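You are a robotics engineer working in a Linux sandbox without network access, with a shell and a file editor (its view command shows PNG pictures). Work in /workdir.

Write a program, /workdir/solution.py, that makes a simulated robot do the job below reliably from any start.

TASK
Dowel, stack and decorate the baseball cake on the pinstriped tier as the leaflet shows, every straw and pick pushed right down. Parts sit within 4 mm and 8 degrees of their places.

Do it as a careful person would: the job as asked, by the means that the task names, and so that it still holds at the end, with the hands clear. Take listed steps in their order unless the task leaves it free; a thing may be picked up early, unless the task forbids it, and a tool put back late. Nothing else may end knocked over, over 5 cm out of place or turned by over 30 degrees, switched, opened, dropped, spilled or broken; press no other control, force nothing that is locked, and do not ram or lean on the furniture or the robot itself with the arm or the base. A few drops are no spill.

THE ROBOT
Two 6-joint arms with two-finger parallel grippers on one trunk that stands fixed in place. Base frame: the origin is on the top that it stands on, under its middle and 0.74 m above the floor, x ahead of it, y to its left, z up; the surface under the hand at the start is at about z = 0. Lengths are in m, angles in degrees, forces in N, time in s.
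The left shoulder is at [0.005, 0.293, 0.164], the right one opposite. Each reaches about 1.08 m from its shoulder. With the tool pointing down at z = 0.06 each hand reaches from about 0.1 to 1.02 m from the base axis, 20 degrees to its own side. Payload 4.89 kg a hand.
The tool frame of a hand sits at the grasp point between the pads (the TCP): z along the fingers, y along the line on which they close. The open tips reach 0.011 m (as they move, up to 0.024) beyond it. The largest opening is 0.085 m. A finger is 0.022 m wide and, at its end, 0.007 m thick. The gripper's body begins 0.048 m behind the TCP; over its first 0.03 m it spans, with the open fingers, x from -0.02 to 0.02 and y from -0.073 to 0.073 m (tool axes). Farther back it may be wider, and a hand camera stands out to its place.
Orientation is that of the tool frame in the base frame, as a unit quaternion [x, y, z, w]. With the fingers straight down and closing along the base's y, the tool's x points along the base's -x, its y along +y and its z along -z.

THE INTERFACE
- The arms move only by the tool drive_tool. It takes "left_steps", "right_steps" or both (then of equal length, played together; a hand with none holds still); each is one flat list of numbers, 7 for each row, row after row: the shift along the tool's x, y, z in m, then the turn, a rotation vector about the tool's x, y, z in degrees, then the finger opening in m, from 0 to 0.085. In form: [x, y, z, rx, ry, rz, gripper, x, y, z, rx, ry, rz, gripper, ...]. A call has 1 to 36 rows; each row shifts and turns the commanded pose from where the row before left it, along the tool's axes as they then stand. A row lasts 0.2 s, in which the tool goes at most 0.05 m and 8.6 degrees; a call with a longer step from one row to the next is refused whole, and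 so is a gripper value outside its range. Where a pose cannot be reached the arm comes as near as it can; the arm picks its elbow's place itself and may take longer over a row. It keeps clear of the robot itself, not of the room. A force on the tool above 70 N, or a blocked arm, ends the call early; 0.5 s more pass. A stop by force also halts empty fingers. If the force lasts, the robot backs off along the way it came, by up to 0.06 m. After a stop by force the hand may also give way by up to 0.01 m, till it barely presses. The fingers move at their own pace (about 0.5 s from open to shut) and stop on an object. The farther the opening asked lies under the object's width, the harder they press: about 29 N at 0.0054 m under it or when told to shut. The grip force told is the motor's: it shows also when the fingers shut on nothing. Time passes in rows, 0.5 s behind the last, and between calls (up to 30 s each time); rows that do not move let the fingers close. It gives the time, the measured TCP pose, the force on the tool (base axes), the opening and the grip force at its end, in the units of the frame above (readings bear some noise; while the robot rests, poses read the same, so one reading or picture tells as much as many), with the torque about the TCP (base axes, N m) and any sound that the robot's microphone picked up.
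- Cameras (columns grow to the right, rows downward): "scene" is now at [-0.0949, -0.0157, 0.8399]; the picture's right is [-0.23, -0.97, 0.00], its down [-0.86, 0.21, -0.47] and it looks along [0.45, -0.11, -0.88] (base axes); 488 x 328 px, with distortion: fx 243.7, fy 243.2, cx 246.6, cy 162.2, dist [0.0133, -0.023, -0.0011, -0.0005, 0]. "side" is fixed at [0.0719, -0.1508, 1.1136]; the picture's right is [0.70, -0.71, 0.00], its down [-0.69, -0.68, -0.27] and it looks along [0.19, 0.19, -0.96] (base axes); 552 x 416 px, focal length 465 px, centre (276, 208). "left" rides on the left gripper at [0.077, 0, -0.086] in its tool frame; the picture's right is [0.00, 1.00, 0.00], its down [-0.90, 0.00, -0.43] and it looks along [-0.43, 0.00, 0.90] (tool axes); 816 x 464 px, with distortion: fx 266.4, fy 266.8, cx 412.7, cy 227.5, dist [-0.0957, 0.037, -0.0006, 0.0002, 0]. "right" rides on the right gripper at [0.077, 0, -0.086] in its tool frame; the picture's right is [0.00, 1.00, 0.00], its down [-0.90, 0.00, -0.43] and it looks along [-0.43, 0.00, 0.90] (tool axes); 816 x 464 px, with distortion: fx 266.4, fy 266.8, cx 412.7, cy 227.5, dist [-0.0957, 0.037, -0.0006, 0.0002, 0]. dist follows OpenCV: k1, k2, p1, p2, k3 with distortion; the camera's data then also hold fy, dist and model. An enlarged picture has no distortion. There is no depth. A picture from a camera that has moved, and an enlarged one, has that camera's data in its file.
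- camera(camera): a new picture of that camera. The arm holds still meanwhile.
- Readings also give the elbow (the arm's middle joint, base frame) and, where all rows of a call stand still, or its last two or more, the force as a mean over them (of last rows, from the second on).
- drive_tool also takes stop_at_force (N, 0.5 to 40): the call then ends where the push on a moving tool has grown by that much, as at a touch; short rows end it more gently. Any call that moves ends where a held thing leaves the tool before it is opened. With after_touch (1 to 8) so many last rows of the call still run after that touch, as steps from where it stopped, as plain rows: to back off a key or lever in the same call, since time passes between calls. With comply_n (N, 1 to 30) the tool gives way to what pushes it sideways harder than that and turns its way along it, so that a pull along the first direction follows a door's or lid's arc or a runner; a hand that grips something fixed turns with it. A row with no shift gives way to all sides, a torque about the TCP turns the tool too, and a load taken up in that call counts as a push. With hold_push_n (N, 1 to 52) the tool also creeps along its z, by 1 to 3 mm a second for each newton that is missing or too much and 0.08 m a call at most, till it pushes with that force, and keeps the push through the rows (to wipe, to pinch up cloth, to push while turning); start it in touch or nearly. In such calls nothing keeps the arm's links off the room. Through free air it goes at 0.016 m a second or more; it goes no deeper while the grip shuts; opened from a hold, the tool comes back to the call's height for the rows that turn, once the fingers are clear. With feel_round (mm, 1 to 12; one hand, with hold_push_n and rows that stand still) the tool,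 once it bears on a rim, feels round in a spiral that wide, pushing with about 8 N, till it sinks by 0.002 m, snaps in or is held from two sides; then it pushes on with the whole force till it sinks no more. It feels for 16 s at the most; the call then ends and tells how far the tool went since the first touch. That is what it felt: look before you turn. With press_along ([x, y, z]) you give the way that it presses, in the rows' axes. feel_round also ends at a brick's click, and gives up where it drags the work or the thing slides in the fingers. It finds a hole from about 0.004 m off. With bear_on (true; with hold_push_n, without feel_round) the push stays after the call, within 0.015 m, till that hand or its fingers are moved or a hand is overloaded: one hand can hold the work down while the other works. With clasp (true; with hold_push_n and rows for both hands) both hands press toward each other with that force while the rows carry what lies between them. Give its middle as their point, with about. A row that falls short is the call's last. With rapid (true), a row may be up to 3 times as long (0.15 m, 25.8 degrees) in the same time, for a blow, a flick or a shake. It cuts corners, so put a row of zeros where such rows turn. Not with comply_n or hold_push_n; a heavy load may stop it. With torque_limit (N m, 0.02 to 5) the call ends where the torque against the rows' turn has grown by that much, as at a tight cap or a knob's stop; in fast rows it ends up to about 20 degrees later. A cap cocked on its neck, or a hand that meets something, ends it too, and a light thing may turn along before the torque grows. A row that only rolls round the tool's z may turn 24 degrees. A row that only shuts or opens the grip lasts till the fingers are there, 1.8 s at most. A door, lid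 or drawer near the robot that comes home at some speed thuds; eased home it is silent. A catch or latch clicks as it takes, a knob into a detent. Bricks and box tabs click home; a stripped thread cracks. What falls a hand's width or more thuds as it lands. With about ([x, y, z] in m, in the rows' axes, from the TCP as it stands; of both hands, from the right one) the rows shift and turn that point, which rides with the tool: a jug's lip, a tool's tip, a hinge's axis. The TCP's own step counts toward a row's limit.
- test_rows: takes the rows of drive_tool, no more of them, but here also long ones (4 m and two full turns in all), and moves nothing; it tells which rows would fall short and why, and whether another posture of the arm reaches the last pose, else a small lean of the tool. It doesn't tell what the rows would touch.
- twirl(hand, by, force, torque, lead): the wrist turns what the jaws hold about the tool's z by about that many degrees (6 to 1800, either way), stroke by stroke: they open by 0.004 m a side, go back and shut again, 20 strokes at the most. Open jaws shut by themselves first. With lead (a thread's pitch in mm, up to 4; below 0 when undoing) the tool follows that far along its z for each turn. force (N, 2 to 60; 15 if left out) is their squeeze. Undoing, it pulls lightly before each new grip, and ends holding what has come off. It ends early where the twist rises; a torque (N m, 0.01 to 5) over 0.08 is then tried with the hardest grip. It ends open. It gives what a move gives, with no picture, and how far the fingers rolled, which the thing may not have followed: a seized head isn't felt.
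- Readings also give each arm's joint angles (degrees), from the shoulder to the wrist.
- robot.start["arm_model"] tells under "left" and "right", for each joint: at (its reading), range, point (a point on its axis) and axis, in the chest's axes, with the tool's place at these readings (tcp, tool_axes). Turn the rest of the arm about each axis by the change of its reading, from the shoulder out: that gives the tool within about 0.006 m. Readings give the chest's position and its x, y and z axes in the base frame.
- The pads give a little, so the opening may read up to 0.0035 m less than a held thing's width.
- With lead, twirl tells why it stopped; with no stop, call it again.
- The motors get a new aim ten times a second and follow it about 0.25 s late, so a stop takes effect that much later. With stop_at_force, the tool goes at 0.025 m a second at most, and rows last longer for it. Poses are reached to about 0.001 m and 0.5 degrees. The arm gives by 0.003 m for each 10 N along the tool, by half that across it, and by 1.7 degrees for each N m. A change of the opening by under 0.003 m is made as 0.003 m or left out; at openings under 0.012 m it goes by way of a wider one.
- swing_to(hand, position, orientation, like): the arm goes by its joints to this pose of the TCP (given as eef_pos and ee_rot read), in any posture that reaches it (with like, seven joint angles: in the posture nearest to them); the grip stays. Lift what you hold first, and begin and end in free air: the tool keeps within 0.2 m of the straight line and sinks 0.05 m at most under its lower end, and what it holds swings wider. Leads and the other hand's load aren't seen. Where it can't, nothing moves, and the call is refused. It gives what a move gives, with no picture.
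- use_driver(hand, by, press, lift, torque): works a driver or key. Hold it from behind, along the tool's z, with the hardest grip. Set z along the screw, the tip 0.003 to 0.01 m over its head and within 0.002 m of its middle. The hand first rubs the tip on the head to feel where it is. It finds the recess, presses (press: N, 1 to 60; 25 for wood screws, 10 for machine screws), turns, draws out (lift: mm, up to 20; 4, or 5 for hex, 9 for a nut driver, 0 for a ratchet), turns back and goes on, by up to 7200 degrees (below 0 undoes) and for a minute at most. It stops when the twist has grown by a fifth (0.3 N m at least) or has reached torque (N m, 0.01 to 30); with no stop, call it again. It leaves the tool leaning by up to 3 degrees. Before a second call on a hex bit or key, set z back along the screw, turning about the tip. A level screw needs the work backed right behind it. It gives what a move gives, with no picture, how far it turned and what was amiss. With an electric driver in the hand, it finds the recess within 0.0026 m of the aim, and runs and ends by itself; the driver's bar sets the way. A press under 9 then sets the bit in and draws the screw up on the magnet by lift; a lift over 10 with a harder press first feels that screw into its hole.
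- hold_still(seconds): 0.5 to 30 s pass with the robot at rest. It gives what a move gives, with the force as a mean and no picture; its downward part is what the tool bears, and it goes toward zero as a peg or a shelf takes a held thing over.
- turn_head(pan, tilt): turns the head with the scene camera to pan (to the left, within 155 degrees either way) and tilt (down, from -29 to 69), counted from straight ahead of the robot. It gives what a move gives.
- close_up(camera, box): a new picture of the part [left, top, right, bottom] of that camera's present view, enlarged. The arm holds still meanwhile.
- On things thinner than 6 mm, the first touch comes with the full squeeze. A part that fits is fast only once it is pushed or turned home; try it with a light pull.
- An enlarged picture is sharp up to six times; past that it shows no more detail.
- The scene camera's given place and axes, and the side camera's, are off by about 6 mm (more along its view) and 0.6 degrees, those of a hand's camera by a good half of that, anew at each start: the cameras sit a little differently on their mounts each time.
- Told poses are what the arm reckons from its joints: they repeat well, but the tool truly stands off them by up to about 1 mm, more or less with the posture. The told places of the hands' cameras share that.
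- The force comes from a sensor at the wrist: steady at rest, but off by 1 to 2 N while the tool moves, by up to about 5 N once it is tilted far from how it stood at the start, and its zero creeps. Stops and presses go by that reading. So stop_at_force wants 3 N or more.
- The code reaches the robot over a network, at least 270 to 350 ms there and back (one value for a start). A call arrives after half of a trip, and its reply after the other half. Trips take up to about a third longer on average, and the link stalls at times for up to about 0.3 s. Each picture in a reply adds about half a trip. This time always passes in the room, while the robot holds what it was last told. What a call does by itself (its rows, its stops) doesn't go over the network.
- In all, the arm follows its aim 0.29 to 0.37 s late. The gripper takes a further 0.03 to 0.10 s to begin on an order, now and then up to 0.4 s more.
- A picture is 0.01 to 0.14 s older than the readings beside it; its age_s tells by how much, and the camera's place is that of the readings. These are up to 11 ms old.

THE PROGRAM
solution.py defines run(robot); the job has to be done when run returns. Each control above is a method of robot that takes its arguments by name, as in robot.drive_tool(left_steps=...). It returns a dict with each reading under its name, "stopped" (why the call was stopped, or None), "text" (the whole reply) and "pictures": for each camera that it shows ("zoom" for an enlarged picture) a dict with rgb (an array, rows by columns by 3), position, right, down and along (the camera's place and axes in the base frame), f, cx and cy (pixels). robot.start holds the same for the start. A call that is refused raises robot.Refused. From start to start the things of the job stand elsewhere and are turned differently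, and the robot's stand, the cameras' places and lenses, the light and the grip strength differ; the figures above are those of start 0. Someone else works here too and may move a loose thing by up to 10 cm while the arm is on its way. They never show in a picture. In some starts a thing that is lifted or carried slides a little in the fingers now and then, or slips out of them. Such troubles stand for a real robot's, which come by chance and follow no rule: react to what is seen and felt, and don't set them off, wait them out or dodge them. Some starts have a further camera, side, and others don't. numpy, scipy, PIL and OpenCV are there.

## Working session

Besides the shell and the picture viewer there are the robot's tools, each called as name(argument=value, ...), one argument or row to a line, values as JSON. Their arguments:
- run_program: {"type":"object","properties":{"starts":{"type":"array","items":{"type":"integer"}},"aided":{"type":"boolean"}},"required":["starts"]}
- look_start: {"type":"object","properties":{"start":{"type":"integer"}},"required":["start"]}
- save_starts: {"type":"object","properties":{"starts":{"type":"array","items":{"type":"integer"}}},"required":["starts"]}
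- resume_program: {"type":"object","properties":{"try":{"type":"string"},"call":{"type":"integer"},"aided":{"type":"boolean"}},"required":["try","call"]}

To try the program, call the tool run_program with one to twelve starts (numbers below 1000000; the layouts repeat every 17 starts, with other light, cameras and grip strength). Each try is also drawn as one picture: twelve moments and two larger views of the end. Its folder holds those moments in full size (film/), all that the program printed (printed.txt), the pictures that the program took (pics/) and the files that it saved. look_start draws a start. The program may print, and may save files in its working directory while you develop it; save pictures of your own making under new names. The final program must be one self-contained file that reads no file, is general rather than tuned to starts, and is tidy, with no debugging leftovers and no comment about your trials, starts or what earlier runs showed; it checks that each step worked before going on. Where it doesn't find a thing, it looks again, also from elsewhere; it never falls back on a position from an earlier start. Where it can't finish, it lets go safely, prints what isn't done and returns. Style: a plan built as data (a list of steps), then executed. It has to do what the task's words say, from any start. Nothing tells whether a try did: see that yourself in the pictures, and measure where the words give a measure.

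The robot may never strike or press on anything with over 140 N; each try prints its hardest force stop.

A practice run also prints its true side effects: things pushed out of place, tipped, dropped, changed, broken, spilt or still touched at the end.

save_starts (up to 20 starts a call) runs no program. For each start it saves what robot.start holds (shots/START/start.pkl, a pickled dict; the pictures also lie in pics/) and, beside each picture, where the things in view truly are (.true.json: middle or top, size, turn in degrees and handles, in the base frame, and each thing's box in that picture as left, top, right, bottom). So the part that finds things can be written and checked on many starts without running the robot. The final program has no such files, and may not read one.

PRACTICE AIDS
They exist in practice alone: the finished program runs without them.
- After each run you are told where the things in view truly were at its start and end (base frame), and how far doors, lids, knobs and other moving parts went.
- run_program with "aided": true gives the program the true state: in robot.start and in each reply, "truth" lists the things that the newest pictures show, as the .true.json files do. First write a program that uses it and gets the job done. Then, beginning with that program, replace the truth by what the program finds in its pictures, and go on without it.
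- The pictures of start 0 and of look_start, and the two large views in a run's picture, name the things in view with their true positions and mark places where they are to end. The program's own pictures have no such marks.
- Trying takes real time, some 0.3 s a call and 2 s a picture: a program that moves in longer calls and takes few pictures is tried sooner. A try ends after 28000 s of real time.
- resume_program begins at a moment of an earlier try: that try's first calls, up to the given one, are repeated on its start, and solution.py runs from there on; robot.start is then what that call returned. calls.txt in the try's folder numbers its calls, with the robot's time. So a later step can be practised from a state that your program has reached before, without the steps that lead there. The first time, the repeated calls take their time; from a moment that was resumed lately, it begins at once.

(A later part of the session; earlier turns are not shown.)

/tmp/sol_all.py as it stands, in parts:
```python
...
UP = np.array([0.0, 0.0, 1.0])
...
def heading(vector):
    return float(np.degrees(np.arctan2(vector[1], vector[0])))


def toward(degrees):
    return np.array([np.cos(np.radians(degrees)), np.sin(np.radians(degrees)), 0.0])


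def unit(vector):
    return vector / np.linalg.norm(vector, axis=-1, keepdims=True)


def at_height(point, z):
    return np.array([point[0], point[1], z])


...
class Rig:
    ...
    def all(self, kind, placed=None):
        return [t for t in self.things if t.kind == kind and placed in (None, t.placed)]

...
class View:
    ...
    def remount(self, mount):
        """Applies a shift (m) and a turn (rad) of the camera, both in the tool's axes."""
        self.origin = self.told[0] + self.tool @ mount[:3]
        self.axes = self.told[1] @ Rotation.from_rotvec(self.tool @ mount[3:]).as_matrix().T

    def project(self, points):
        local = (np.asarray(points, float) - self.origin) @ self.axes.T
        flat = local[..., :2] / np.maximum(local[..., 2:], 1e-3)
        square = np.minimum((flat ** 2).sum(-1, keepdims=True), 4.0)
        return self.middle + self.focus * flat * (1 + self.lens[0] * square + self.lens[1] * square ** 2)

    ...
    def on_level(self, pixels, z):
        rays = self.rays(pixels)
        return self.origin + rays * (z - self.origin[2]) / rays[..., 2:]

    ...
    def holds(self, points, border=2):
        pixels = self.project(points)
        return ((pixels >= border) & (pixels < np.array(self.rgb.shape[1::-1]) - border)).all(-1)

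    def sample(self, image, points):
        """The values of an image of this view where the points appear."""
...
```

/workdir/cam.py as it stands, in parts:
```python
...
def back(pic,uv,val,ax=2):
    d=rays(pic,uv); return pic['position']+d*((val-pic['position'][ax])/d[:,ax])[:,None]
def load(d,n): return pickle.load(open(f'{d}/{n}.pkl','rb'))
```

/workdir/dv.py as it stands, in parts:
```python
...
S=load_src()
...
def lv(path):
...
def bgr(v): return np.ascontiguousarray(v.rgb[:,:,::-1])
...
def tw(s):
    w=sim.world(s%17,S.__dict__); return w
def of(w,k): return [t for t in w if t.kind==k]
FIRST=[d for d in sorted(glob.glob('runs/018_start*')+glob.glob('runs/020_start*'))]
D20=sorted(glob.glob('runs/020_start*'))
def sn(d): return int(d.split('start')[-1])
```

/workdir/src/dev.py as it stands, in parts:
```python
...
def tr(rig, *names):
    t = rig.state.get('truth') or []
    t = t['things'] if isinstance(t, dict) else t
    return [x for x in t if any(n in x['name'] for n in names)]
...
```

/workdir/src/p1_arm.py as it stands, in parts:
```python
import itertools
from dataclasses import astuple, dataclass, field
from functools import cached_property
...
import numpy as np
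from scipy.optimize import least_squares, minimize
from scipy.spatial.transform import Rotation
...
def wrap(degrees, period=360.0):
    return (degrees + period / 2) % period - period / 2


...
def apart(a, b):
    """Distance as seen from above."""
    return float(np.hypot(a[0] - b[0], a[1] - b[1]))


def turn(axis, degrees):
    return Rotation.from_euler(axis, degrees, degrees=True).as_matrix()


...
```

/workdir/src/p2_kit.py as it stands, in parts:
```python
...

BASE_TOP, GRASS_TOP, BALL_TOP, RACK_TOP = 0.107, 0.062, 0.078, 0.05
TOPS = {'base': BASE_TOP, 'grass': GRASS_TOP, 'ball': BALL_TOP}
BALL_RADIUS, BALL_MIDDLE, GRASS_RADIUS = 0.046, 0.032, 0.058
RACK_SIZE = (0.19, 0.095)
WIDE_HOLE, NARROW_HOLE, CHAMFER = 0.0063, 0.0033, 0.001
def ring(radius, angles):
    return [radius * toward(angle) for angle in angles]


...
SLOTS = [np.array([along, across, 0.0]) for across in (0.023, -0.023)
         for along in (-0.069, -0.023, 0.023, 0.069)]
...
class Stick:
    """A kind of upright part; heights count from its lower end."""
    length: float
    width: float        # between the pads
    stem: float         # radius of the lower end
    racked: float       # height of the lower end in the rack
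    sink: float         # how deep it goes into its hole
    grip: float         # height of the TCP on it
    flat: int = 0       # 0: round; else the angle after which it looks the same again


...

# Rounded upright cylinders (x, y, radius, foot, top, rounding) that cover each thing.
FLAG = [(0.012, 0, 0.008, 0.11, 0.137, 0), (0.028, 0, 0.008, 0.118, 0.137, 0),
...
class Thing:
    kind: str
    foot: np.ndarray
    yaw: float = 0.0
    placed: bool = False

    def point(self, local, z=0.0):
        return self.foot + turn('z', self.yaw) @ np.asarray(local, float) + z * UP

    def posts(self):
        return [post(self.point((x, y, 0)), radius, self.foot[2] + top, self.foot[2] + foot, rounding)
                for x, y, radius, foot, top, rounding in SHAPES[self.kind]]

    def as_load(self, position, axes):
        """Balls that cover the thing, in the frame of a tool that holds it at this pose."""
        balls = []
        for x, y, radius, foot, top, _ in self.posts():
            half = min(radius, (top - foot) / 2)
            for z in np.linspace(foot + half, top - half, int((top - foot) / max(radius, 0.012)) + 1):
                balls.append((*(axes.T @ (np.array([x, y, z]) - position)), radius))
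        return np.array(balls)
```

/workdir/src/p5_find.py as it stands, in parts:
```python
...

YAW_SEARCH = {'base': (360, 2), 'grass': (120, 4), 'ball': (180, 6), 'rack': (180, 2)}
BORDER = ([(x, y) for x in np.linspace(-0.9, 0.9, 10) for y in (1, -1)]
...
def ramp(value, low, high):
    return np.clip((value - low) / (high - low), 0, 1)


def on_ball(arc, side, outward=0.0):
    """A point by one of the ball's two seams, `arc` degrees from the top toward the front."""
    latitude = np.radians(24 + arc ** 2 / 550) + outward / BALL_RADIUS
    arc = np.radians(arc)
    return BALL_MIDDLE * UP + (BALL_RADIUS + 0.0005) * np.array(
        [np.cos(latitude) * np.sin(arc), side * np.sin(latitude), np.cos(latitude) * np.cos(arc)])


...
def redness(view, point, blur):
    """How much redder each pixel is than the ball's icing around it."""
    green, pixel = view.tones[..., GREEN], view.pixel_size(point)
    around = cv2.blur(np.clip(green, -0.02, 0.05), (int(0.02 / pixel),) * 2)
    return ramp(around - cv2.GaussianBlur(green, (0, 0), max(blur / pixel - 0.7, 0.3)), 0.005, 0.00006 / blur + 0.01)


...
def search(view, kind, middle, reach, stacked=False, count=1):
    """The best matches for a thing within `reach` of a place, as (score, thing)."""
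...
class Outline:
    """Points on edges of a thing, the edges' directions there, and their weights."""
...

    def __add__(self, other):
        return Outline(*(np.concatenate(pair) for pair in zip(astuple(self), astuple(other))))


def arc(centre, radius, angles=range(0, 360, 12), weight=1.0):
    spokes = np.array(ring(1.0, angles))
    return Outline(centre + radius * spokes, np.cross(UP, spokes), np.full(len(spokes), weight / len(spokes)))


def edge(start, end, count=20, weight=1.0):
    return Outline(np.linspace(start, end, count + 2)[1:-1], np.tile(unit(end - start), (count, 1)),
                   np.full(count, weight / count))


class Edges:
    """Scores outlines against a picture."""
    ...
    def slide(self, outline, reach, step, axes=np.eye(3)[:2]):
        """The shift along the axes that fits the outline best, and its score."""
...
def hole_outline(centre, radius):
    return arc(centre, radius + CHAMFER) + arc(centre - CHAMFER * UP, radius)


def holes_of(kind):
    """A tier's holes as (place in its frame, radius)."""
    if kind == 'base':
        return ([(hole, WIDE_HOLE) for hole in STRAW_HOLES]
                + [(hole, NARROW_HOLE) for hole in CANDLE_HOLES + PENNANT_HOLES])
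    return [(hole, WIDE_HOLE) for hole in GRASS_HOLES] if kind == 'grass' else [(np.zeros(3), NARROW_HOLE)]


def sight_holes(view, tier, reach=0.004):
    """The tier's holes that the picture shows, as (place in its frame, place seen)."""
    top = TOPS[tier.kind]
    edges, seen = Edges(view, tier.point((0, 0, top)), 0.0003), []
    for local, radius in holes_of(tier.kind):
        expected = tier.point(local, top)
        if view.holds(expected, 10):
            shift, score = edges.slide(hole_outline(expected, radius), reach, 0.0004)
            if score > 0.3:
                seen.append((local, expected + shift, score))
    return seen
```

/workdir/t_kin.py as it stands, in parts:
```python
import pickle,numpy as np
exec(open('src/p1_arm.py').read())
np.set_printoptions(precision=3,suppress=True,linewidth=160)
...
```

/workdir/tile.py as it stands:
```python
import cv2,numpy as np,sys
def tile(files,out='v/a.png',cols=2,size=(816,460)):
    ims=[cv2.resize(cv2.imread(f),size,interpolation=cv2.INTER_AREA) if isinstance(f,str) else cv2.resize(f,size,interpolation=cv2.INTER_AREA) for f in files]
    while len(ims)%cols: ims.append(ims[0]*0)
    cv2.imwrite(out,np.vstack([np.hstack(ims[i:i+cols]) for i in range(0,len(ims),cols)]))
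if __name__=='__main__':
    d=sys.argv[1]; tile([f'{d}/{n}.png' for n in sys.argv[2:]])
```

```bash
cd /workdir; python3 - <<'EOF'
s=open('src/p5_find.py').read()
s=s.replace("seen.append((local, expected + shift, score))","seen.append((local, expected + shift))")
s+='''

def fit_tier(view, tier, reach=0.004):
    """The tier as the holes in the picture place it, or None; a single hole keeps the yaw."""
    seen = sight_holes(view, tier, reach)
    while len(seen) >= min(3, len(holes_of(tier.kind))):
        local, found = (np.array(points) @ [1, 1j, 0] for points in zip(*seen))
        twist = np.vdot(local - local.mean(), found - found.mean()) or np.exp(1j * np.radians(tier.yaw))
        centres = found - local * twist / abs(twist)
        errors = abs(centres - centres.mean())
        if errors.max() < 0.001:
            foot = np.array([centres.mean().real, centres.mean().imag, tier.foot[2]])
            return replace(tier, foot=foot, yaw=float(np.angle(twist, deg=True)))
        del seen[errors.argmax()]
    return None


def fit_ball_yaw(view, ball):
    """The ball's yaw, from its stitches: they are chevrons that all point to its back."""
    red = np.float32(redness(view, ball.point((0, 0, BALL_TOP)), 0.0005))
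    stitches = np.array([on_ball(-5.0 + 10.55 * index + 1.35 * abs(arm), side, arm * 0.001)
                         for index in range(-3, 5) for side in (1, -1) for arm in (-2.2, -1.2, 1.2, 2.2)])
    yaws = ball.yaw + np.r_[np.arange(-8, 8, 0.5), np.arange(172, 188, 0.5)]
    scores = np.array([view.sample(red, ball.foot + stitches @ turn('z', yaw).T).mean() for yaw in yaws])
    return yaws[scores.argmax()], abs(np.diff(scores.reshape(2, -1).max(1))[0])


def rack_outline(rack):
    corners = [rack.point((x * RACK_SIZE[0] / 2, y * RACK_SIZE[1] / 2, RACK_TOP))
               for x, y in ((1, 1), (-1, 1), (-1, -1), (1, -1), (1, 1))]
    sides = [edge(a, b) for a, b in zip(corners, corners[1:])]
    return sum(sides[1:], sides[0])


def fit_rack(view, rack):
    """The rack as the edges of its top place it."""
    edges, fits = Edges(view, rack.foot, 0.0008), []
    for yaw in rack.yaw + np.arange(-4, 4.1, 0.5):
        shift, score = edges.slide(rack_outline(replace(rack, yaw=yaw)), 0.006, 0.001)
        fits.append((score, yaw, tuple(rack.foot + shift)))
    _, yaw, foot = max(fits)
    return replace(rack, foot=np.array(foot), yaw=yaw)


def colour_of(kind, tones):
    """How well the tones fit the colour of a kind of stick."""
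    _, warm, green = np.moveaxis(tones, -1, 0)
    if kind == 'long straw':
        return ramp(warm, 0.25, -0.3)
    if kind in ('short straw', 'red pennant'):
        return ramp(green, -0.08, -0.3) * ramp(warm, *((1.0, 0.7) if kind == 'short straw' else (0.4, 0.7)))
    if kind == 'rod':
        return ramp(abs(warm - 0.45), 0.3, 0.15) * ramp(green, 0.04, 0.07)
    if kind == 'candle':
        return ramp(warm, 0.6, 0.9) * ramp(abs(green - 0.07), 0.2, 0.12)
    return ramp(warm, 0.5, 0.8) * ramp(green, 0.13, 0.28)


def likeness(views, stick):
    """How well the pictures show the stick's colour where the stick would be."""
    points = np.array([stick.point(local) for local in STICKS[stick.kind].coloured])
    points = points + np.array([np.zeros(3)] + ring(0.0025, range(0, 360, 60)))[:, None]
    values = [colour_of(stick.kind, view.sample(view.tones, points)).mean(1).max()
              for view in views if view.holds(points).all()]
    return np.mean(values) if values else 0.0


def read_rack(views, rack, kinds):
    """Deals the kinds out to the rack's slots by their colours; gives the fit and the sticks."""
    def best(kind, slot):
        yaws = rack.yaw + np.arange(0, STICKS[kind].flat or 1, 90)
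        options = [Thing(kind, rack.point(slot, STICKS[kind].racked), yaw) for yaw in yaws]
        return max(((likeness(views, stick), stick) for stick in options), key=lambda pair: pair[0])

    table = {kind: [best(kind, slot) for slot in SLOTS] for kind in set(kinds)}
    scores = np.array([[score for score, _ in table[kind]] for kind in kinds])
    rows, slots = linear_sum_assignment(-scores)
    return scores[rows, slots].mean(), [table[kinds[row]][slot][1] for row, slot in zip(rows, slots)]
'''
open('src/p5_find.py','w').write(s)
s=open('src/p1_arm.py').read()
s=s.replace('import astuple, dataclass, field','import astuple, dataclass, field, replace').replace('import least_squares, minimize','import least_squares, linear_sum_assignment')
open('src/p1_arm.py','w').write(s)
s=open('src/p2_kit.py').read()
a=s.index("    flat: int = 0 "); b=s.index("# Rounded upright")
s=s[:a]+'''    coloured: list      # points that show its colour
    flat: int = 0       # 0: round; else the angle after which it looks the same again


def upright(low, high):
    return [(0, 0, z) for z in np.linspace(low, high, 6)]


FLAG_CLOTH = [(x, 0, 0.122 + z * (0.055 - x)) for x in (0.012, 0.022, 0.032) for z in (0.0, 0.15)]
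STICKS = {
    'long straw': Stick(0.0945, 0.012, 0.006, 0.02, 0.095, 0.0985, upright(0.05, 0.092)),
    'short straw': Stick(0.058, 0.012, 0.006, 0.02, 0.058, 0.062, upright(0.036, 0.056)),
    'rod': Stick(0.187, 0.012, 0.006, 0.005, 0.102, 0.18, upright(0.11, 0.183)),
    'candle': Stick(0.086, 0.013, 0.003, 0.02, 0.03, 0.082, upright(0.05, 0.08)),
    'red pennant': Stick(0.135, 0.006, 0.003, 0.004, 0.03, 0.133, FLAG_CLOTH, 360),
    'yellow pennant': Stick(0.135, 0.006, 0.003, 0.004, 0.03, 0.133, FLAG_CLOTH, 360),
    'star': Stick(0.082, 0.008, 0.003, 0.02, 0.03, 0.076,
                  [(x, 0, 0.062) for x in (-0.012, -0.006, 0, 0.006, 0.012)], 180),
}
RACKS = (['long straw'] * 4 + ['short straw'] * 3 + ['rod'],
         ['candle'] * 5 + ['red pennant', 'yellow pennant', 'star'])

'''+s[b:]
open('src/p2_kit.py','w').write(s)
EOF
cat > t_r.py <<'EOF'
from dv import *
import sys
for d in FIRST[int(sys.argv[1])::2]:
    w=tw(sn(d)); out=[]
    for h,kinds,tr in(('left',S.RACKS[0],of(w,'rack')[0]),('right',S.RACKS[1],of(w,'rack')[1])):
        v=lv(d+'/first_%s.pkl'%h); b=S.fit_tier(v,S.search(v,'base',of(w,'base')[0].foot,0.03)[0][1]); 
        off=b.foot-of(w,'base')[0].foot if b else 0
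        o=[]
        for sc,r in S.search(v,'rack',np.array([0.3,v.origin[1],0]),(0.22,0.42),count=3):
            r=S.fit_rack(v,r); f,st=S.read_rack([v],r,kinds); e=S.apart(r.foot-off,tr.foot)
            ok=sum(min(S.apart(x.foot,t.foot)+(abs(S.wrap(x.yaw-t.yaw,S.STICKS[t.kind].flat))>20 if S.STICKS[t.kind].flat else 0) for t in of(w,x.kind))<0.02 for x in st)
            o.append('%.2f/%.2f'%(sc,f)+('(%.1f,%.1f,%d)'%(e*1000,S.wrap(r.yaw-tr.yaw,180),ok) if e<0.03 else 'x'))
        out.append(' '.join(o))
    if '020' in d:
        v=lv(d+'/ball_right.pkl'); t=of(w,'ball')[0]; b=S.fit_tier(v,S.search(v,'ball',t.foot,0.03)[0][1]); y,m=S.fit_ball_yaw(v,b); out.append('ball %.1f m%.2f'%(S.wrap(y-t.yaw),m))
    print(sn(d),' | '.join(out))
EOF
python3 t_r.py 0 > /tmp/o0 & python3 t_r.py 1 > /tmp/o1; wait; cat /tmp/o0 /tmp/o1
```

```text
17 0.63/1.00(6.6,0.5,8) 0.41/0.15x 0.37/0.49x | 0.73/1.00(5.7,0.5,8) 0.40/0.10x 0.32/0.50x
19 0.67/1.00(1.6,0.0,8) 0.43/0.39x 0.42/0.09x | 0.69/1.00(5.3,0.5,8) 0.48/0.13x 0.38/0.16x
21 0.65/0.88(4.8,0.0,8) 0.39/0.38x 0.32/0.48x | 0.67/1.00(6.4,0.0,8) 0.46/0.03x 0.40/0.12x
23 0.57/1.00(5.9,0.0,8) 0.45/0.32x 0.35/0.32x | 0.64/1.00(6.5,-0.5,8) 0.43/0.03x 0.38/0.16x
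25 0.62/1.00(3.6,0.0,8) 0.37/0.35x 0.32/0.40x | 0.66/0.98(5.2,0.0,8) 0.65/0.06x 0.39/0.19x
29 0.62/0.88(5.9,0.0,8) 0.37/0.35x 0.31/0.51x | 0.61/0.03x 0.60/0.88(7.4,0.0,8) 0.39/0.03x
19 0.68/1.00(1.6,0.0,8) 0.43/0.39x 0.42/0.09x | 0.69/0.99(5.3,0.5,8) 0.47/0.13x 0.39/0.16x | ball 0.0 m0.46
21 0.65/0.88(4.8,0.0,8) 0.39/0.38x 0.32/0.48x | 0.67/1.00(6.4,0.0,8) 0.46/0.04x 0.40/0.12x | ball 0.0 m0.23
24 0.62/1.00(3.9,-0.5,8) 0.56/0.07x 0.38/0.75x | 0.78/0.88(3.2,0.0,8) 0.39/0.32x 0.36/0.26x | ball 0.5 m0.49
26 0.67/0.06x 0.55/1.00(4.0,1.0,8) 0.40/0.30x | 0.79/0.82(9.4,0.5,7) 0.48/0.14x 0.42/0.15x | ball 1.0 m0.41
28 0.55/1.00(7.9,0.0,8) 0.49/0.16x 0.38/0.52x | 0.71/1.00(4.0,0.0,8) 0.43/0.12x 0.37/0.47x | ball -0.5 m0.36
32 0.64/1.00(3.4,0.5,8) 0.62/0.05x 0.37/0.49x | 0.73/0.83(7.9,-1.0,8) 0.45/0.16x 0.37/0.18x | ball 1.0 m0.39
18 0.58/0.93(2.6,0.0,8) 0.42/0.39x 0.35/0.12x | 0.70/0.89(7.5,-1.5,8) 0.43/0.03x 0.42/0.43x
20 0.67/1.00(4.2,0.0,8) 0.42/0.30x 0.35/0.24x | 0.66/0.92(4.8,-4.0,8) 0.42/0.13x 0.41/0.01x
22 0.67/0.05x 0.62/1.00(6.2,-1.0,8) 0.40/0.54x | 0.73/1.00(7.7,0.5,8) 0.40/0.49x 0.38/0.12x
24 0.63/1.00(3.8,-0.5,8) 0.56/0.06x 0.38/0.75x | 0.78/0.88(2.8,-0.5,8) 0.39/0.34x 0.36/0.25x
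27 0.88/0.19x 0.55/1.00(3.5,0.0,8) 0.49/0.16x | 0.70/1.00(9.6,-0.5,8) 0.41/0.14x 0.40/0.10x
30 0.67/1.00(7.3,-1.0,8) 0.62/0.10x 0.42/0.37x | 0.80/1.00(8.2,0.0,8) 0.46/0.09x 0.42/0.14x
20 0.67/1.00(3.9,0.5,8) 0.42/0.30x 0.36/0.25x | 0.66/1.00(5.6,-1.5,8) 0.41/0.16x 0.41/0.01x | ball 0.0 m0.50
22 0.66/0.05x 0.62/1.00(5.4,-1.0,8) 0.40/0.54x | 0.73/1.00(8.8,0.5,8) 0.40/0.50x 0.38/0.13x | ball 0.5 m0.32
25 0.63/1.00(3.5,0.0,8) 0.37/0.35x 0.31/0.40x | 0.65/0.06x 0.65/0.98(5.2,0.0,8) 0.40/0.23x | ball 0.5 m0.20
27 0.88/0.20x 0.55/1.00(3.6,0.0,8) 0.50/0.15x | 0.70/1.00(10.2,0.0,8) 0.42/0.14x 0.40/0.09x | ball 0.5 m0.46
31 0.68/1.00(2.4,1.0,8) 0.49/0.11x 0.39/0.30x | 0.65/1.00(4.4,-1.0,8) 0.42/0.17x 0.41/0.08x | ball 0.0 m0.48
33 0.61/1.00(3.2,1.0,8) 0.40/0.32x 0.37/0.35x | 0.80/1.00(5.3,1.0,8) 0.42/0.13x 0.38/0.19x | ball 0.0 m0.33
```

```bash
cd /workdir; cat >> src/p5_find.py <<'EOF'


def fit_mount(views, base):
    """How a hand's camera sits on its mount, from pictures of the base tier's holes."""
    sightings = []
    for view in views:
        score, tier = search(view, 'base', base.foot, 0.12, base.covered)[0]
        seen = sight_holes(view, tier) if score > SURE['base'] else []
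        if len(seen) >= 5:
            sightings.append((view, np.array([local for local, _ in seen]),
                              view.project([place for _, place in seen])))
    if len(sightings) < len(views) - 1:
        return None

    def errors(guess):
        tier, out = Thing('base', at_height(guess[6:8], 0), np.degrees(guess[8])), []
        for view, holes, pixels in sightings:
            view.remount(guess[:6])
            places = tier.foot + holes @ turn('z', tier.yaw).T
            out.append((view.on_level(pixels, BASE_TOP) - places)[:, :2].ravel() / 0.0003)
        return np.concatenate(out + [guess[:3] / 0.004, guess[3:6] / 0.006])

    fit = least_squares(errors, np.r_[np.zeros(6), base.foot[:2], np.radians(base.yaw)], x_scale=0.001)
    return fit.x[:6] if np.std(fit.fun[:-6]) < 1.5 else None
EOF
python3 - <<'EOF'
s=open('/workdir/src/p5_find.py').read()
s=s.replace("YAW_SEARCH = ","SURE = {'base': 0.7, 'grass': 0.5, 'ball': 0.65, 'rack': 0.45}\nYAW_SEARCH = ",1)
open('/workdir/src/p5_find.py','w').write(s)
s=open('/workdir/src/p2_kit.py').read()
s=s.replace("    placed: bool = False\n","    placed: bool = False\n    covered: bool = False       # another tier stands on it\n")
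open('/workdir/src/p2_kit.py','w').write(s)
EOF
cat >> dv.py <<'EOF'
def mount_of(d):
    f=d+'/mount.pkl'
    if not os.path.exists(f):
        fs=sorted(glob.glob(d+'/cal*.pkl')); h=fs[0].split('_')[-1][:-4]
        pickle.dump((h,S.fit_mount([lv(x) for x in fs+[d+'/first_%s.pkl'%h]],of(tw(sn(d)),'base')[0])),open(f,'wb'))
    return pickle.load(open(f,'rb'))
EOF
cat > t_r2.py <<'EOF'
from dv import *
for d in D20:
    w=tw(sn(d)); h,m=mount_of(d); o=''
    if m is None: print(d,'no mount'); continue
    tr=of(w,'rack')[h=='right']
    for n in ('first_'+h,'straws_left' if h=='left' else 'picks_right'):
        if not os.path.exists(d+'/%s.pkl'%n): continue
        v=lv(d+'/%s.pkl'%n); v.remount(m); E=S.Edges(v,tr.foot,0.0005); r=[]
        for ax,sg in((0,1),(0,-1),(1,1),(1,-1)):
            a=np.zeros(3); b=np.zeros(3); a[ax]=b[ax]=sg*S.RACK_SIZE[ax]/2; a[1-ax]=S.RACK_SIZE[1-ax]/2; b[1-ax]=-a[1-ax]
            dirn=S.toward(tr.yaw+90*ax)*sg
            sh,sc=E.slide(S.edge(tr.point(a,0.05),tr.point(b,0.05),30),0.009,0.0005,dirn[None]); r.append('%5.1f(%.1f)'%(sh@dirn*1000,sc))
        o+=' '.join(r)+' | '
    print(sn(d),h[0],(m[:3]*1000).round(1),np.degrees(m[3:]).round(2),o)
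EOF
python3 t_r2.py
```

```text
19 r [ 3.5  0.9 -6.4] [-0.26 -0.1   0.05]  -2.7(0.5)  -1.9(0.3)  -6.4(0.3)   3.6(0.7) |  -1.7(0.6)  -5.0(0.5)  -3.0(0.5)  -0.4(0.6) | 
20 l [ 0.9 -3.3  3.8] [-0.12 -0.14 -0.23]  -0.5(0.4)  -3.2(0.4)  -5.0(0.2)   2.9(0.6) |  -2.2(0.5)  -4.5(0.5)  -0.9(0.6)  -2.5(0.7) | 
21 r [-2.8 -1.9  3.8] [-0.4   0.1   0.38]   5.3(0.4)  -6.6(0.4)  -7.4(0.3)   4.8(0.6) |  -0.7(0.4)  -6.1(0.4)  -6.0(0.3)   6.3(0.6) | 
22 l [-1.1  1.1  5.7] [-0.51 -0.25 -0.21]  -6.6(0.4)   7.5(0.5)  -6.7(0.4)   4.3(0.7) |  -3.5(0.5)  -3.0(0.5)  -2.1(0.5)  -1.4(0.6) | 
24 l [ 0.2 -1.7  0.9] [-0.14 -0.16 -0.4 ]  -4.6(0.3)   0.0(0.4)  -3.6(0.4)   9.0(0.8) |  -3.4(0.5)  -3.2(0.6)  -1.6(0.6)  -1.7(0.7) | 
25 r [-1.4 -0.   5.9] [ 0.12 -0.04 -0.39]   1.4(0.4)  -6.1(0.3)  -9.5(0.2)   6.9(0.6) |  -4.4(0.6)  -2.5(0.5)  -1.7(0.6)  -1.7(0.6) | 
26 l [ 0.4  1.  -3.5] [-0.02  0.11 -0.39]  -6.0(0.3)   7.9(0.5)  -1.4(0.3)   8.9(0.7) |  -3.2(0.4)  -3.6(0.5)  -2.1(0.5)  -1.4(0.6) | 
27 r [ 1.6  3.9 -7.1] [-0.05 -0.24  0.43]  -3.9(0.4)  -0.6(0.4)  -4.1(0.3)   1.5(0.7) |  -4.9(0.6)  -1.6(0.4)  -0.4(0.5)  -2.9(0.5) | 
28 l [ 5.  -1.3 -6.7] [-0.29  0.1  -0.18]  -6.4(0.3)   3.0(0.4)  -4.7(0.2)   2.9(0.6) |  -4.2(0.5)  -2.5(0.6)  -1.4(0.6)  -2.1(0.7) | 
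31 r [ 5.   2.7 -7.2] [ 0.18 -0.02  0.31]  -3.6(0.3)  -1.1(0.3)  -6.7(0.2)   4.4(0.7) |  -4.2(0.5)  -2.5(0.4)  -2.1(0.6)  -1.5(0.6) | 
32 l [ 1.8 -2.1  0.5] [-0.4  -0.29 -0.16]  -6.0(0.3)   2.3(0.4)  -7.2(0.3)   2.9(0.6) |  -4.4(0.5)  -2.2(0.5)  -2.1(0.5)  -1.2(0.7) | 
33 r [3.  0.6 2.5] [-0.43 -0.21  0.2 ]  -5.5(0.4)   1.0(0.3)  -5.9(0.3)   9.4(0.8) |  -4.4(0.5)  -2.4(0.5)  -3.0(0.5)  -0.5(0.6) | 
```

```bash
cd /workdir; python3 - <<'EOF'
s=open('src/p2_kit.py').read()
s=s.replace("RACK_SIZE = (0.19, 0.095)","RACK_SIZE = (0.184, 0.092)")
open('src/p2_kit.py','w').write(s)
s=open('src/p5_find.py').read()
a=s.index("def rack_outline"); b=s.index("def fit_rack")
s=s[:a]+'''def joined(outlines):
    return sum(outlines[1:], outlines[0])


def rack_outline(view, rack):
    corners = [rack.point((x * RACK_SIZE[0] / 2, y * RACK_SIZE[1] / 2, 0))
               for x, y in ((1, 1), (-1, 1), (-1, -1), (1, -1), (1, 1))]
    sides = list(zip(corners, corners[1:]))
    return joined([edge(a + RACK_TOP * UP, b + RACK_TOP * UP) for a, b in sides]
                  + [edge(a, b) for a, b in sides if np.cross(b - a, view.origin - a)[2] < 0])


'''+s[b:]
s=s.replace("rack_outline(replace","rack_outline(view, replace")
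s=s.replace('''    def __add__(self, other):
        return Outline(*(np.concatenate(pair) for pair in zip(astuple(self), astuple(other))))
''','''
def joined(*outlines):
    return Outline(*map(np.concatenate, zip(*map(astuple, outlines))))
''')
s=s.replace('''def joined(outlines):
    return sum(outlines[1:], outlines[0])


''','')
s=s.replace('''    return joined([edge(a + RACK_TOP * UP, b + RACK_TOP * UP) for a, b in sides]
                  + [edge(a, b) for a, b in sides if np.cross(b - a, view.origin - a)[2] < 0])''','''    return joined(*(edge(a + RACK_TOP * UP, b + RACK_TOP * UP) for a, b in sides),
                  *(edge(a, b) for a, b in sides if np.cross(b - a, view.origin - a)[2] < 0))''')
s=s.replace("return arc(centre, radius + CHAMFER) + arc(centre - CHAMFER * UP, radius)","return joined(arc(centre, radius + CHAMFER), arc(centre - CHAMFER * UP, radius))")
s+='''

def shaft(view, top, radius, low, high, weight):
    """Both sides of an upright cylinder, between two heights counted from `top`."""
    side = radius * unit(np.cross(UP, top - view.origin))
    return joined(*(edge(top + low * UP + way * side, top + high * UP + way * side, 12, weight / 2)
                    for way in (1, -1)))


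def head_outline(view, stick):
    """The edges around a stick's upper end."""
    top = stick.point((0, 0, STICKS[stick.kind].length))
    far = heading(top - view.origin) + np.arange(-80, 81, 10)
    if 'straw' in stick.kind:
        return joined(arc(top, 0.006), arc(top, 0.0052, weight=0.6), shaft(view, top, 0.006, -0.022, 0, 1))
    if stick.kind == 'rod':
        return joined(arc(top, 0.0037, weight=1.5), shaft(view, top, 0.006, -0.04, -0.006, 1))
    if stick.kind == 'candle':
        return joined(arc(top, 0.0045, weight=0.7), arc(top - 0.004 * UP, 0.0064, far),
                      shaft(view, top, 0.0064, -0.026, -0.004, 1))
    if stick.kind != 'star':
        return joined(arc(top, 0.003, weight=1.5), shaft(view, top, 0.003, -0.03, 0, 1))
    rim = [(radius * np.sin(angle), 0.06 + radius * np.cos(angle))
           for radius, angle in zip((0.022, 0.0095) * 3, np.radians(np.arange(-72, 73, 36)))]
    faces = [[stick.point((x, y, z)) for x, z in rim] for y in (0.004, -0.004)]
    return joined(*(edge(a, b, 6, 2) for a, b in list(zip(*faces))[::2]),
                  *(edge(a, b, 6) for face in faces for a, b in zip(face, face[1:])))


def fit_stick(view, stick, reach=0.008):
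    """The stick as its upper end in a close picture places it, and how sure that is."""
    outline = head_outline(view, stick)
    shift, score = Edges(view, outline.points[0], 0.0003).slide(outline, reach, 0.0004)
    return replace(stick, foot=stick.foot + shift), score
'''
open('src/p5_find.py','w').write(s)
EOF
cat > t_r2.py <<'EOF'
from dv import *
ims=[]
for d in D20:
    w=tw(sn(d)); h,m=mount_of(d); o=''
    tr=of(w,'rack')[h=='right']
    v=lv(d+'/first_%s.pkl'%h); v.remount(m); r=S.fit_rack(v,S.search(v,'rack',tr.foot,0.03)[0][1]); o+='rack %s %.1f'%(((r.foot-tr.foot)[:2]*1000).round(1),S.wrap(r.yaw-tr.yaw,180))
    for f in sorted(glob.glob(d+'/pre_*.pkl')):
        v=lv(f); x=v.extra; hh='left' if 'straw' in f or 'rod' in f else 'right'
        if hh==h: v.remount(m)
        t=S.Thing(x['kind'],x['foot'],x['yaw']); g,sc=S.fit_stick(v,t,0.012)
        o+=' | %s%s %s %.2f c%.1f'%(x['kind'][:3],'*'*(hh==h),((g.foot-t.foot)[:2]*1000).round(1),sc,S.likeness([v],g))
        im=bgr(v).copy(); P=v.project(S.head_outline(v,g).points)
        for p in P: cv2.circle(im,tuple(map(int,p)),1,(0,255,0),-1)
        c=P.mean(0); ims.append(np.clip(cv2.getRectSubPix(im,(200,200),tuple(map(float,c)))*1.3,0,255).astype('u1'))
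    print(sn(d),o)
tile(ims,cols=9,size=(180,180))
EOF
python3 t_r2.py
```

```text
19 rack [3.5 0.7] 0.0 | lon [ 2.9 -1.7] 1.13 c1.0 | red* [0.6 5.7] 0.58 c1.0 | rod [ 3.7 -1.3] 0.56 c1.0
20 rack [2.3 1.3] 0.5 | can [ 0.4 -2.9] 0.72 c1.0 | sho* [ 4.8 -3.3] 1.00 c0.8 | yel [-0.9 -4.7] 0.54 c1.0
21 rack [4.8 3.8] -0.5 | lon [0.6 1.3] 1.14 c1.0 | rod [0.2 1.2] 0.57 c1.0
22 rack [ 4.8 -3. ] -0.5 | can [-0.7  3.3] 0.67 c1.0 | sho* [1.6 0.7] 0.99 c0.8 | yel [-1.1 -1.5] 0.71 c1.0
24 rack [ 0.7 -2.8] 0.0 | can [ 0. -1.] 0.88 c1.0 | sho* [-0.5  0.8] 1.09 c1.0 | yel [-0.6 -9. ] 0.43 c1.0
25 rack [6.8 3.8] 0.5 | lon [-1.6  0. ] 1.08 c1.0 | red* [1.4 3. ] 0.62 c1.0 | rod [-2.1 -0.1] 0.42 c1.0
26 rack [ 0.8 -3.5] 0.0 | can [ 0.9 -1.5] 0.79 c1.0 | sho* [-0.6 -0.2] 1.15 c0.9 | yel [ 2.2 -5.3] 0.47 c1.0
27 rack [ 0.5 -1.7] -0.5 | lon [-4.9  3.9] 1.08 c1.0 | red* [0.5 7.8] 0.45 c1.0 | rod [-4.7  3.4] 0.47 c1.0
28 rack [ 1.8 -4. ] 0.5 | can [3.6 2.7] 0.90 c1.0 | sho* [ 0.4 -0.4] 0.94 c0.9 | yel [ 6.3 -2.9] 0.51 c1.0
31 rack [ 3.  -1.5] 0.5 | lon [ 1.6 -1.2] 1.07 c1.0 | red* [2.3 2.8] 0.62 c1.0 | rod [ 1.4 -0.1] 0.49 c1.0
32 rack [ 1.8 -5. ] 1.0 | can [-4.6 -0.9] 0.83 c1.0 | sho* [5.9 2.3] 0.95 c1.0 | yel [-5.2 -5.7] 0.54 c1.0
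33 rack [ 4.5 -1.5] 0.5 | lon [-1.5  4.7] 1.12 c1.0 | red* [0.8 3.3] 0.46 c1.0 | rod [-4.4  3.5] 0.51 c1.0
```

View /workdir/v/a.png

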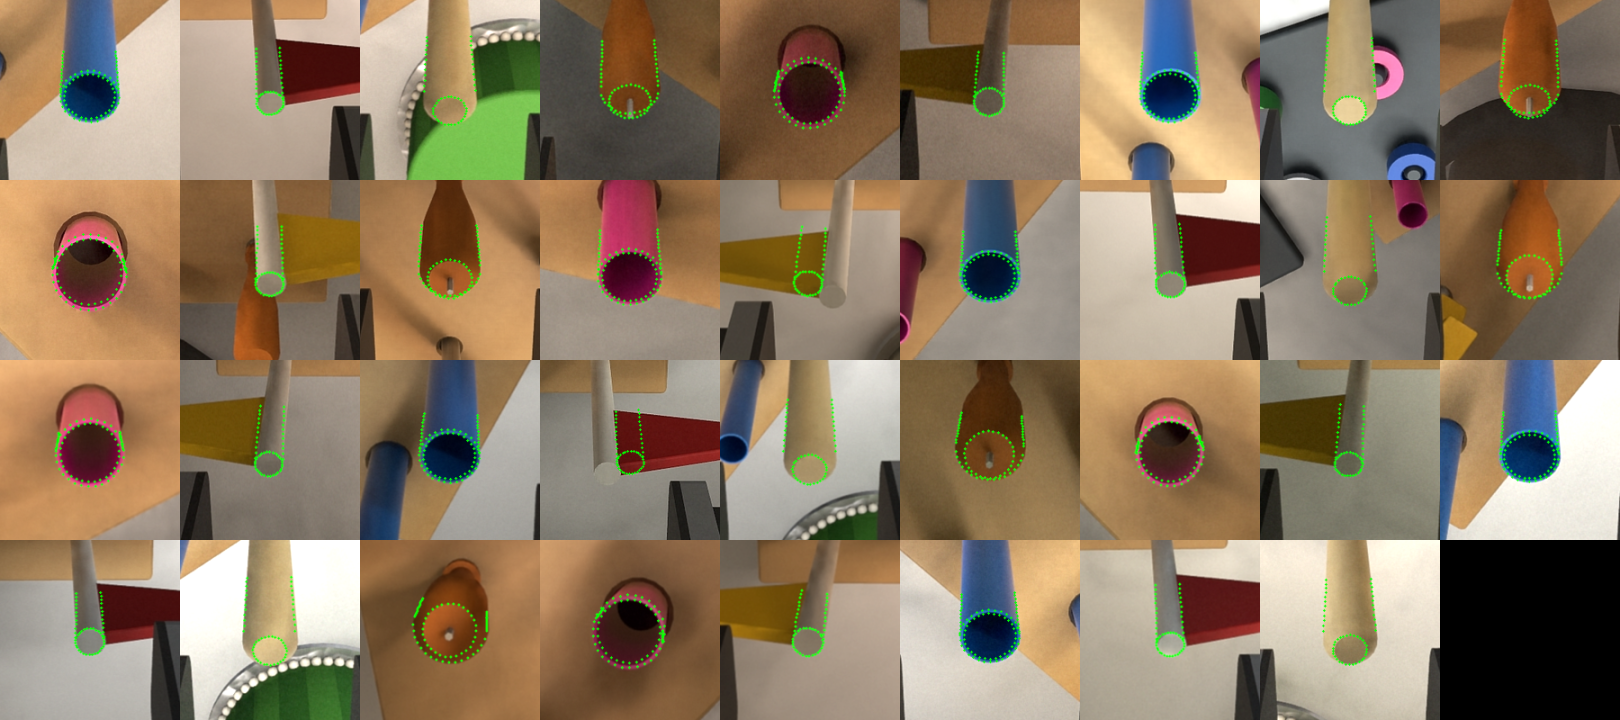

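```bash
cd /workdir; cat > t_r3.py <<'EOF'
from dv import *
for d in D20:
    w=tw(sn(d)); h,m=mount_of(d); o=''
    for f in glob.glob(d+'/pre_long*.pkl'):
        v=lv(f); x=v.extra; t=S.Thing(x['kind'],x['foot'],x['yaw']); g,sc=S.fit_stick(v,t,0.012)
        E=S.Edges(v,g.foot,0.0002); near=S.heading(v.origin-g.foot)+np.arange(-90,91,10)
        o+=' '.join('r%.1f:%.1f(%.2f)'%(r*1000,(lambda a:a[0][2]*1000)(a:=E.slide(S.arc(S.at_height(g.foot,0.05),r,near),0.012,0.0005,S.UP[None])),a[1]) for r in(0.0063,0.0066,0.007,0.0073))
    tr=of(w,'rack')[h=='right']; v=lv(d+'/first_%s.pkl'%h); v.remount(m); E=S.Edges(v,tr.foot,0.0008); r=[]
    for ax,sg in((1,1),(1,-1)):
      for z in (0.05,0):
        a=np.zeros(3); b=np.zeros(3); a[ax]=b[ax]=sg*S.RACK_SIZE[ax]/2; a[1-ax]=S.RACK_SIZE[1-ax]/2; b[1-ax]=-a[1-ax]
        dirn=S.toward(tr.yaw+90*ax)*sg
        sh,sc=E.slide(S.edge(tr.point(a,z),tr.point(b,z),30),0.005,0.0005,dirn[None]); r.append('%5.1f(%.1f)'%(sh@dirn*1000,sc))
    gr=of(w,'grass')[0]; g=S.fit_tier(v,S.search(v,'grass',gr.foot,0.03)[0][1]); b=S.fit_tier(v,S.search(v,'base',of(w,'base')[0].foot,0.03)[0][1])
    print(sn(d),h,o,r,'grass',g and ((g.foot-gr.foot)[:2]*1000).round(1),'base',b and ((b.foot-of(w,'base')[0].foot)[:2]*1000).round(1))
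EOF
python3 t_r3.py
```

```text
19 right r6.3:-12.5(0.50) r6.6:-12.2(0.50) r7.0:-12.5(0.57) r7.3:-12.0(0.65) [' -5.0(0.3)', ' -3.5(0.1)', '  5.1(0.7)', '  0.7(0.9)'] grass [-1.5  2.6] base [-0.3  2.5]
20 left  [' -3.1(0.2)', ' -5.5(0.1)', '  4.4(0.7)', ' -1.4(0.8)'] grass [-1.1  1.8] base [0.  1.7]
21 right r6.3:-12.5(0.44) r6.6:-12.5(0.52) r7.0:-12.5(0.54) r7.3:-12.5(0.62) [' -5.5(0.3)', ' -0.3(0.2)', '  5.5(0.6)', '  0.5(0.7)'] grass [ 2.9 -0. ] base [1.4 0.5]
22 left  [' -5.4(0.4)', '  2.0(0.1)', '  5.5(0.7)', '  1.5(0.8)'] grass [ 1.1 -0.4] base [0.4 0.4]
24 left  [' -2.3(0.4)', '  5.0(0.0)', '  2.6(0.7)', ' -2.4(0.8)'] grass [-1.4  1.6] base [-0.6  0.2]
25 right r6.3:-12.5(0.34) r6.6:-12.5(0.35) r7.0:-12.5(0.36) r7.3:-12.5(0.44) [' -5.5(0.2)', '  1.4(0.2)', '  5.5(0.4)', '  1.7(0.7)'] grass [-1.7 -0.2] base [-0.3 -0.6]
26 left  [' -0.3(0.3)', ' -5.5(0.1)', '  1.9(0.6)', ' -4.0(0.7)'] grass [-3.   0.6] base [-1.4  0.2]
27 right r6.3:-12.5(0.46) r6.6:-12.5(0.56) r7.0:-11.9(0.54) r7.3:-10.9(0.52) [' -3.0(0.3)', '  1.7(0.1)', '  3.0(0.8)', ' -1.3(0.8)'] grass [-0.7 -3.1] base [-1.  -1.5]
28 left  [' -3.1(0.2)', ' -2.4(0.1)', '  4.5(0.7)', ' -2.1(0.8)'] grass [-1.8  0.3] base [-0.7 -0.1]
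31 right r6.3:-12.5(0.29) r6.6:-12.5(0.30) r7.0:-12.5(0.30) r7.3:-12.5(0.39) [' -5.0(0.3)', ' -5.5(0.1)', '  5.5(0.8)', ' -0.3(0.9)'] grass [0.1 0. ] base [0.1 0.2]
32 left  [' -3.3(0.3)', ' -4.8(0.1)', '  4.6(0.7)', ' -1.8(0.8)'] grass [-1.4 -0.4] base [ 0.2 -1.3]
33 right r6.3:-12.5(0.43) r6.6:-12.5(0.60) r7.0:-11.4(0.64) r7.3:-10.4(0.58) [' -4.4(0.3)', '  5.5(0.1)', '  4.7(0.7)', '  0.7(0.8)'] grass [1.9 0. ] base [ 1.3 -0.5]
```

```bash
cd /workdir; sed -i 's/BASE_TOP, GRASS_TOP, BALL_TOP, RACK_TOP = 0.107, 0.062, 0.078, 0.05/BASE_TOP, GRASS_TOP, BALL_TOP, RACK_TOP = 0.107, 0.062, 0.078, 0.04/; s/RACK_SIZE = (0.184, 0.092)/RACK_SIZE = (0.189, 0.094)/' src/p2_kit.py
cat > t_r3.py <<'EOF'
from dv import *
for d in D20:
    w=tw(sn(d)); h,m=mount_of(d); o=''
    tr=of(w,'rack')[h=='right']
    v=lv(d+'/first_%s.pkl'%h); v.remount(m); r=S.fit_rack(v,S.search(v,'rack',tr.foot,0.03)[0][1]); o+='rack %s %.1f'%(((r.foot-tr.foot)[:2]*1000).round(1),S.wrap(r.yaw-tr.yaw,180))
    n='straws_left' if h=='left' else 'picks_right'
    v=lv(d+'/%s.pkl'%n); v.remount(m); E=S.Edges(v,tr.foot,0.0005); r=[]
    for ax,sg in((0,1),(0,-1),(1,1),(1,-1)):
        a=np.zeros(3); b=np.zeros(3); a[ax]=b[ax]=sg*S.RACK_SIZE[ax]/2; a[1-ax]=S.RACK_SIZE[1-ax]/2; b[1-ax]=-a[1-ax]
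        dirn=S.toward(tr.yaw+90*ax)*sg
        sh,sc=E.slide(S.edge(tr.point(a,0.04),tr.point(b,0.04),30),0.005,0.0005,dirn[None]); r.append(sh@dirn*1000)
    print(sn(d),o,round(r[0]+r[1],1),round(r[2]+r[3],1),'%.2f'%S.search(v,'rack',tr.foot,0.03)[0][0])
EOF
python3 t_r3.py
```

```text
19 rack [0.5 1.2] 0.5 -0.4 0.5 0.99
20 rack [-1.5  1. ] 0.5 0.1 0.5 0.92
21 rack [0.5 1. ] -0.5 -0.0 4.1 0.87
22 rack [1.3 0.3] -0.5 0.1 0.4 0.90
24 rack [-2.3 -0.5] 0.0 -0.0 0.2 0.91
25 rack [ 2.  -1.5] 0.0 -0.3 0.4 0.99
26 rack [-3.3 -1.3] 0.5 -0.5 0.1 0.91
27 rack [-2.5 -1.5] -1.0 -0.0 0.6 0.99
28 rack [-2.3 -1.8] 0.0 -0.3 0.1 0.90
31 rack [ 0. -1.] 0.0 -0.4 0.1 0.98
32 rack [-2.  -2.3] 0.5 -0.0 0.4 0.90
33 rack [ 1.5 -1.3] 0.5 -0.3 0.2 0.98
```

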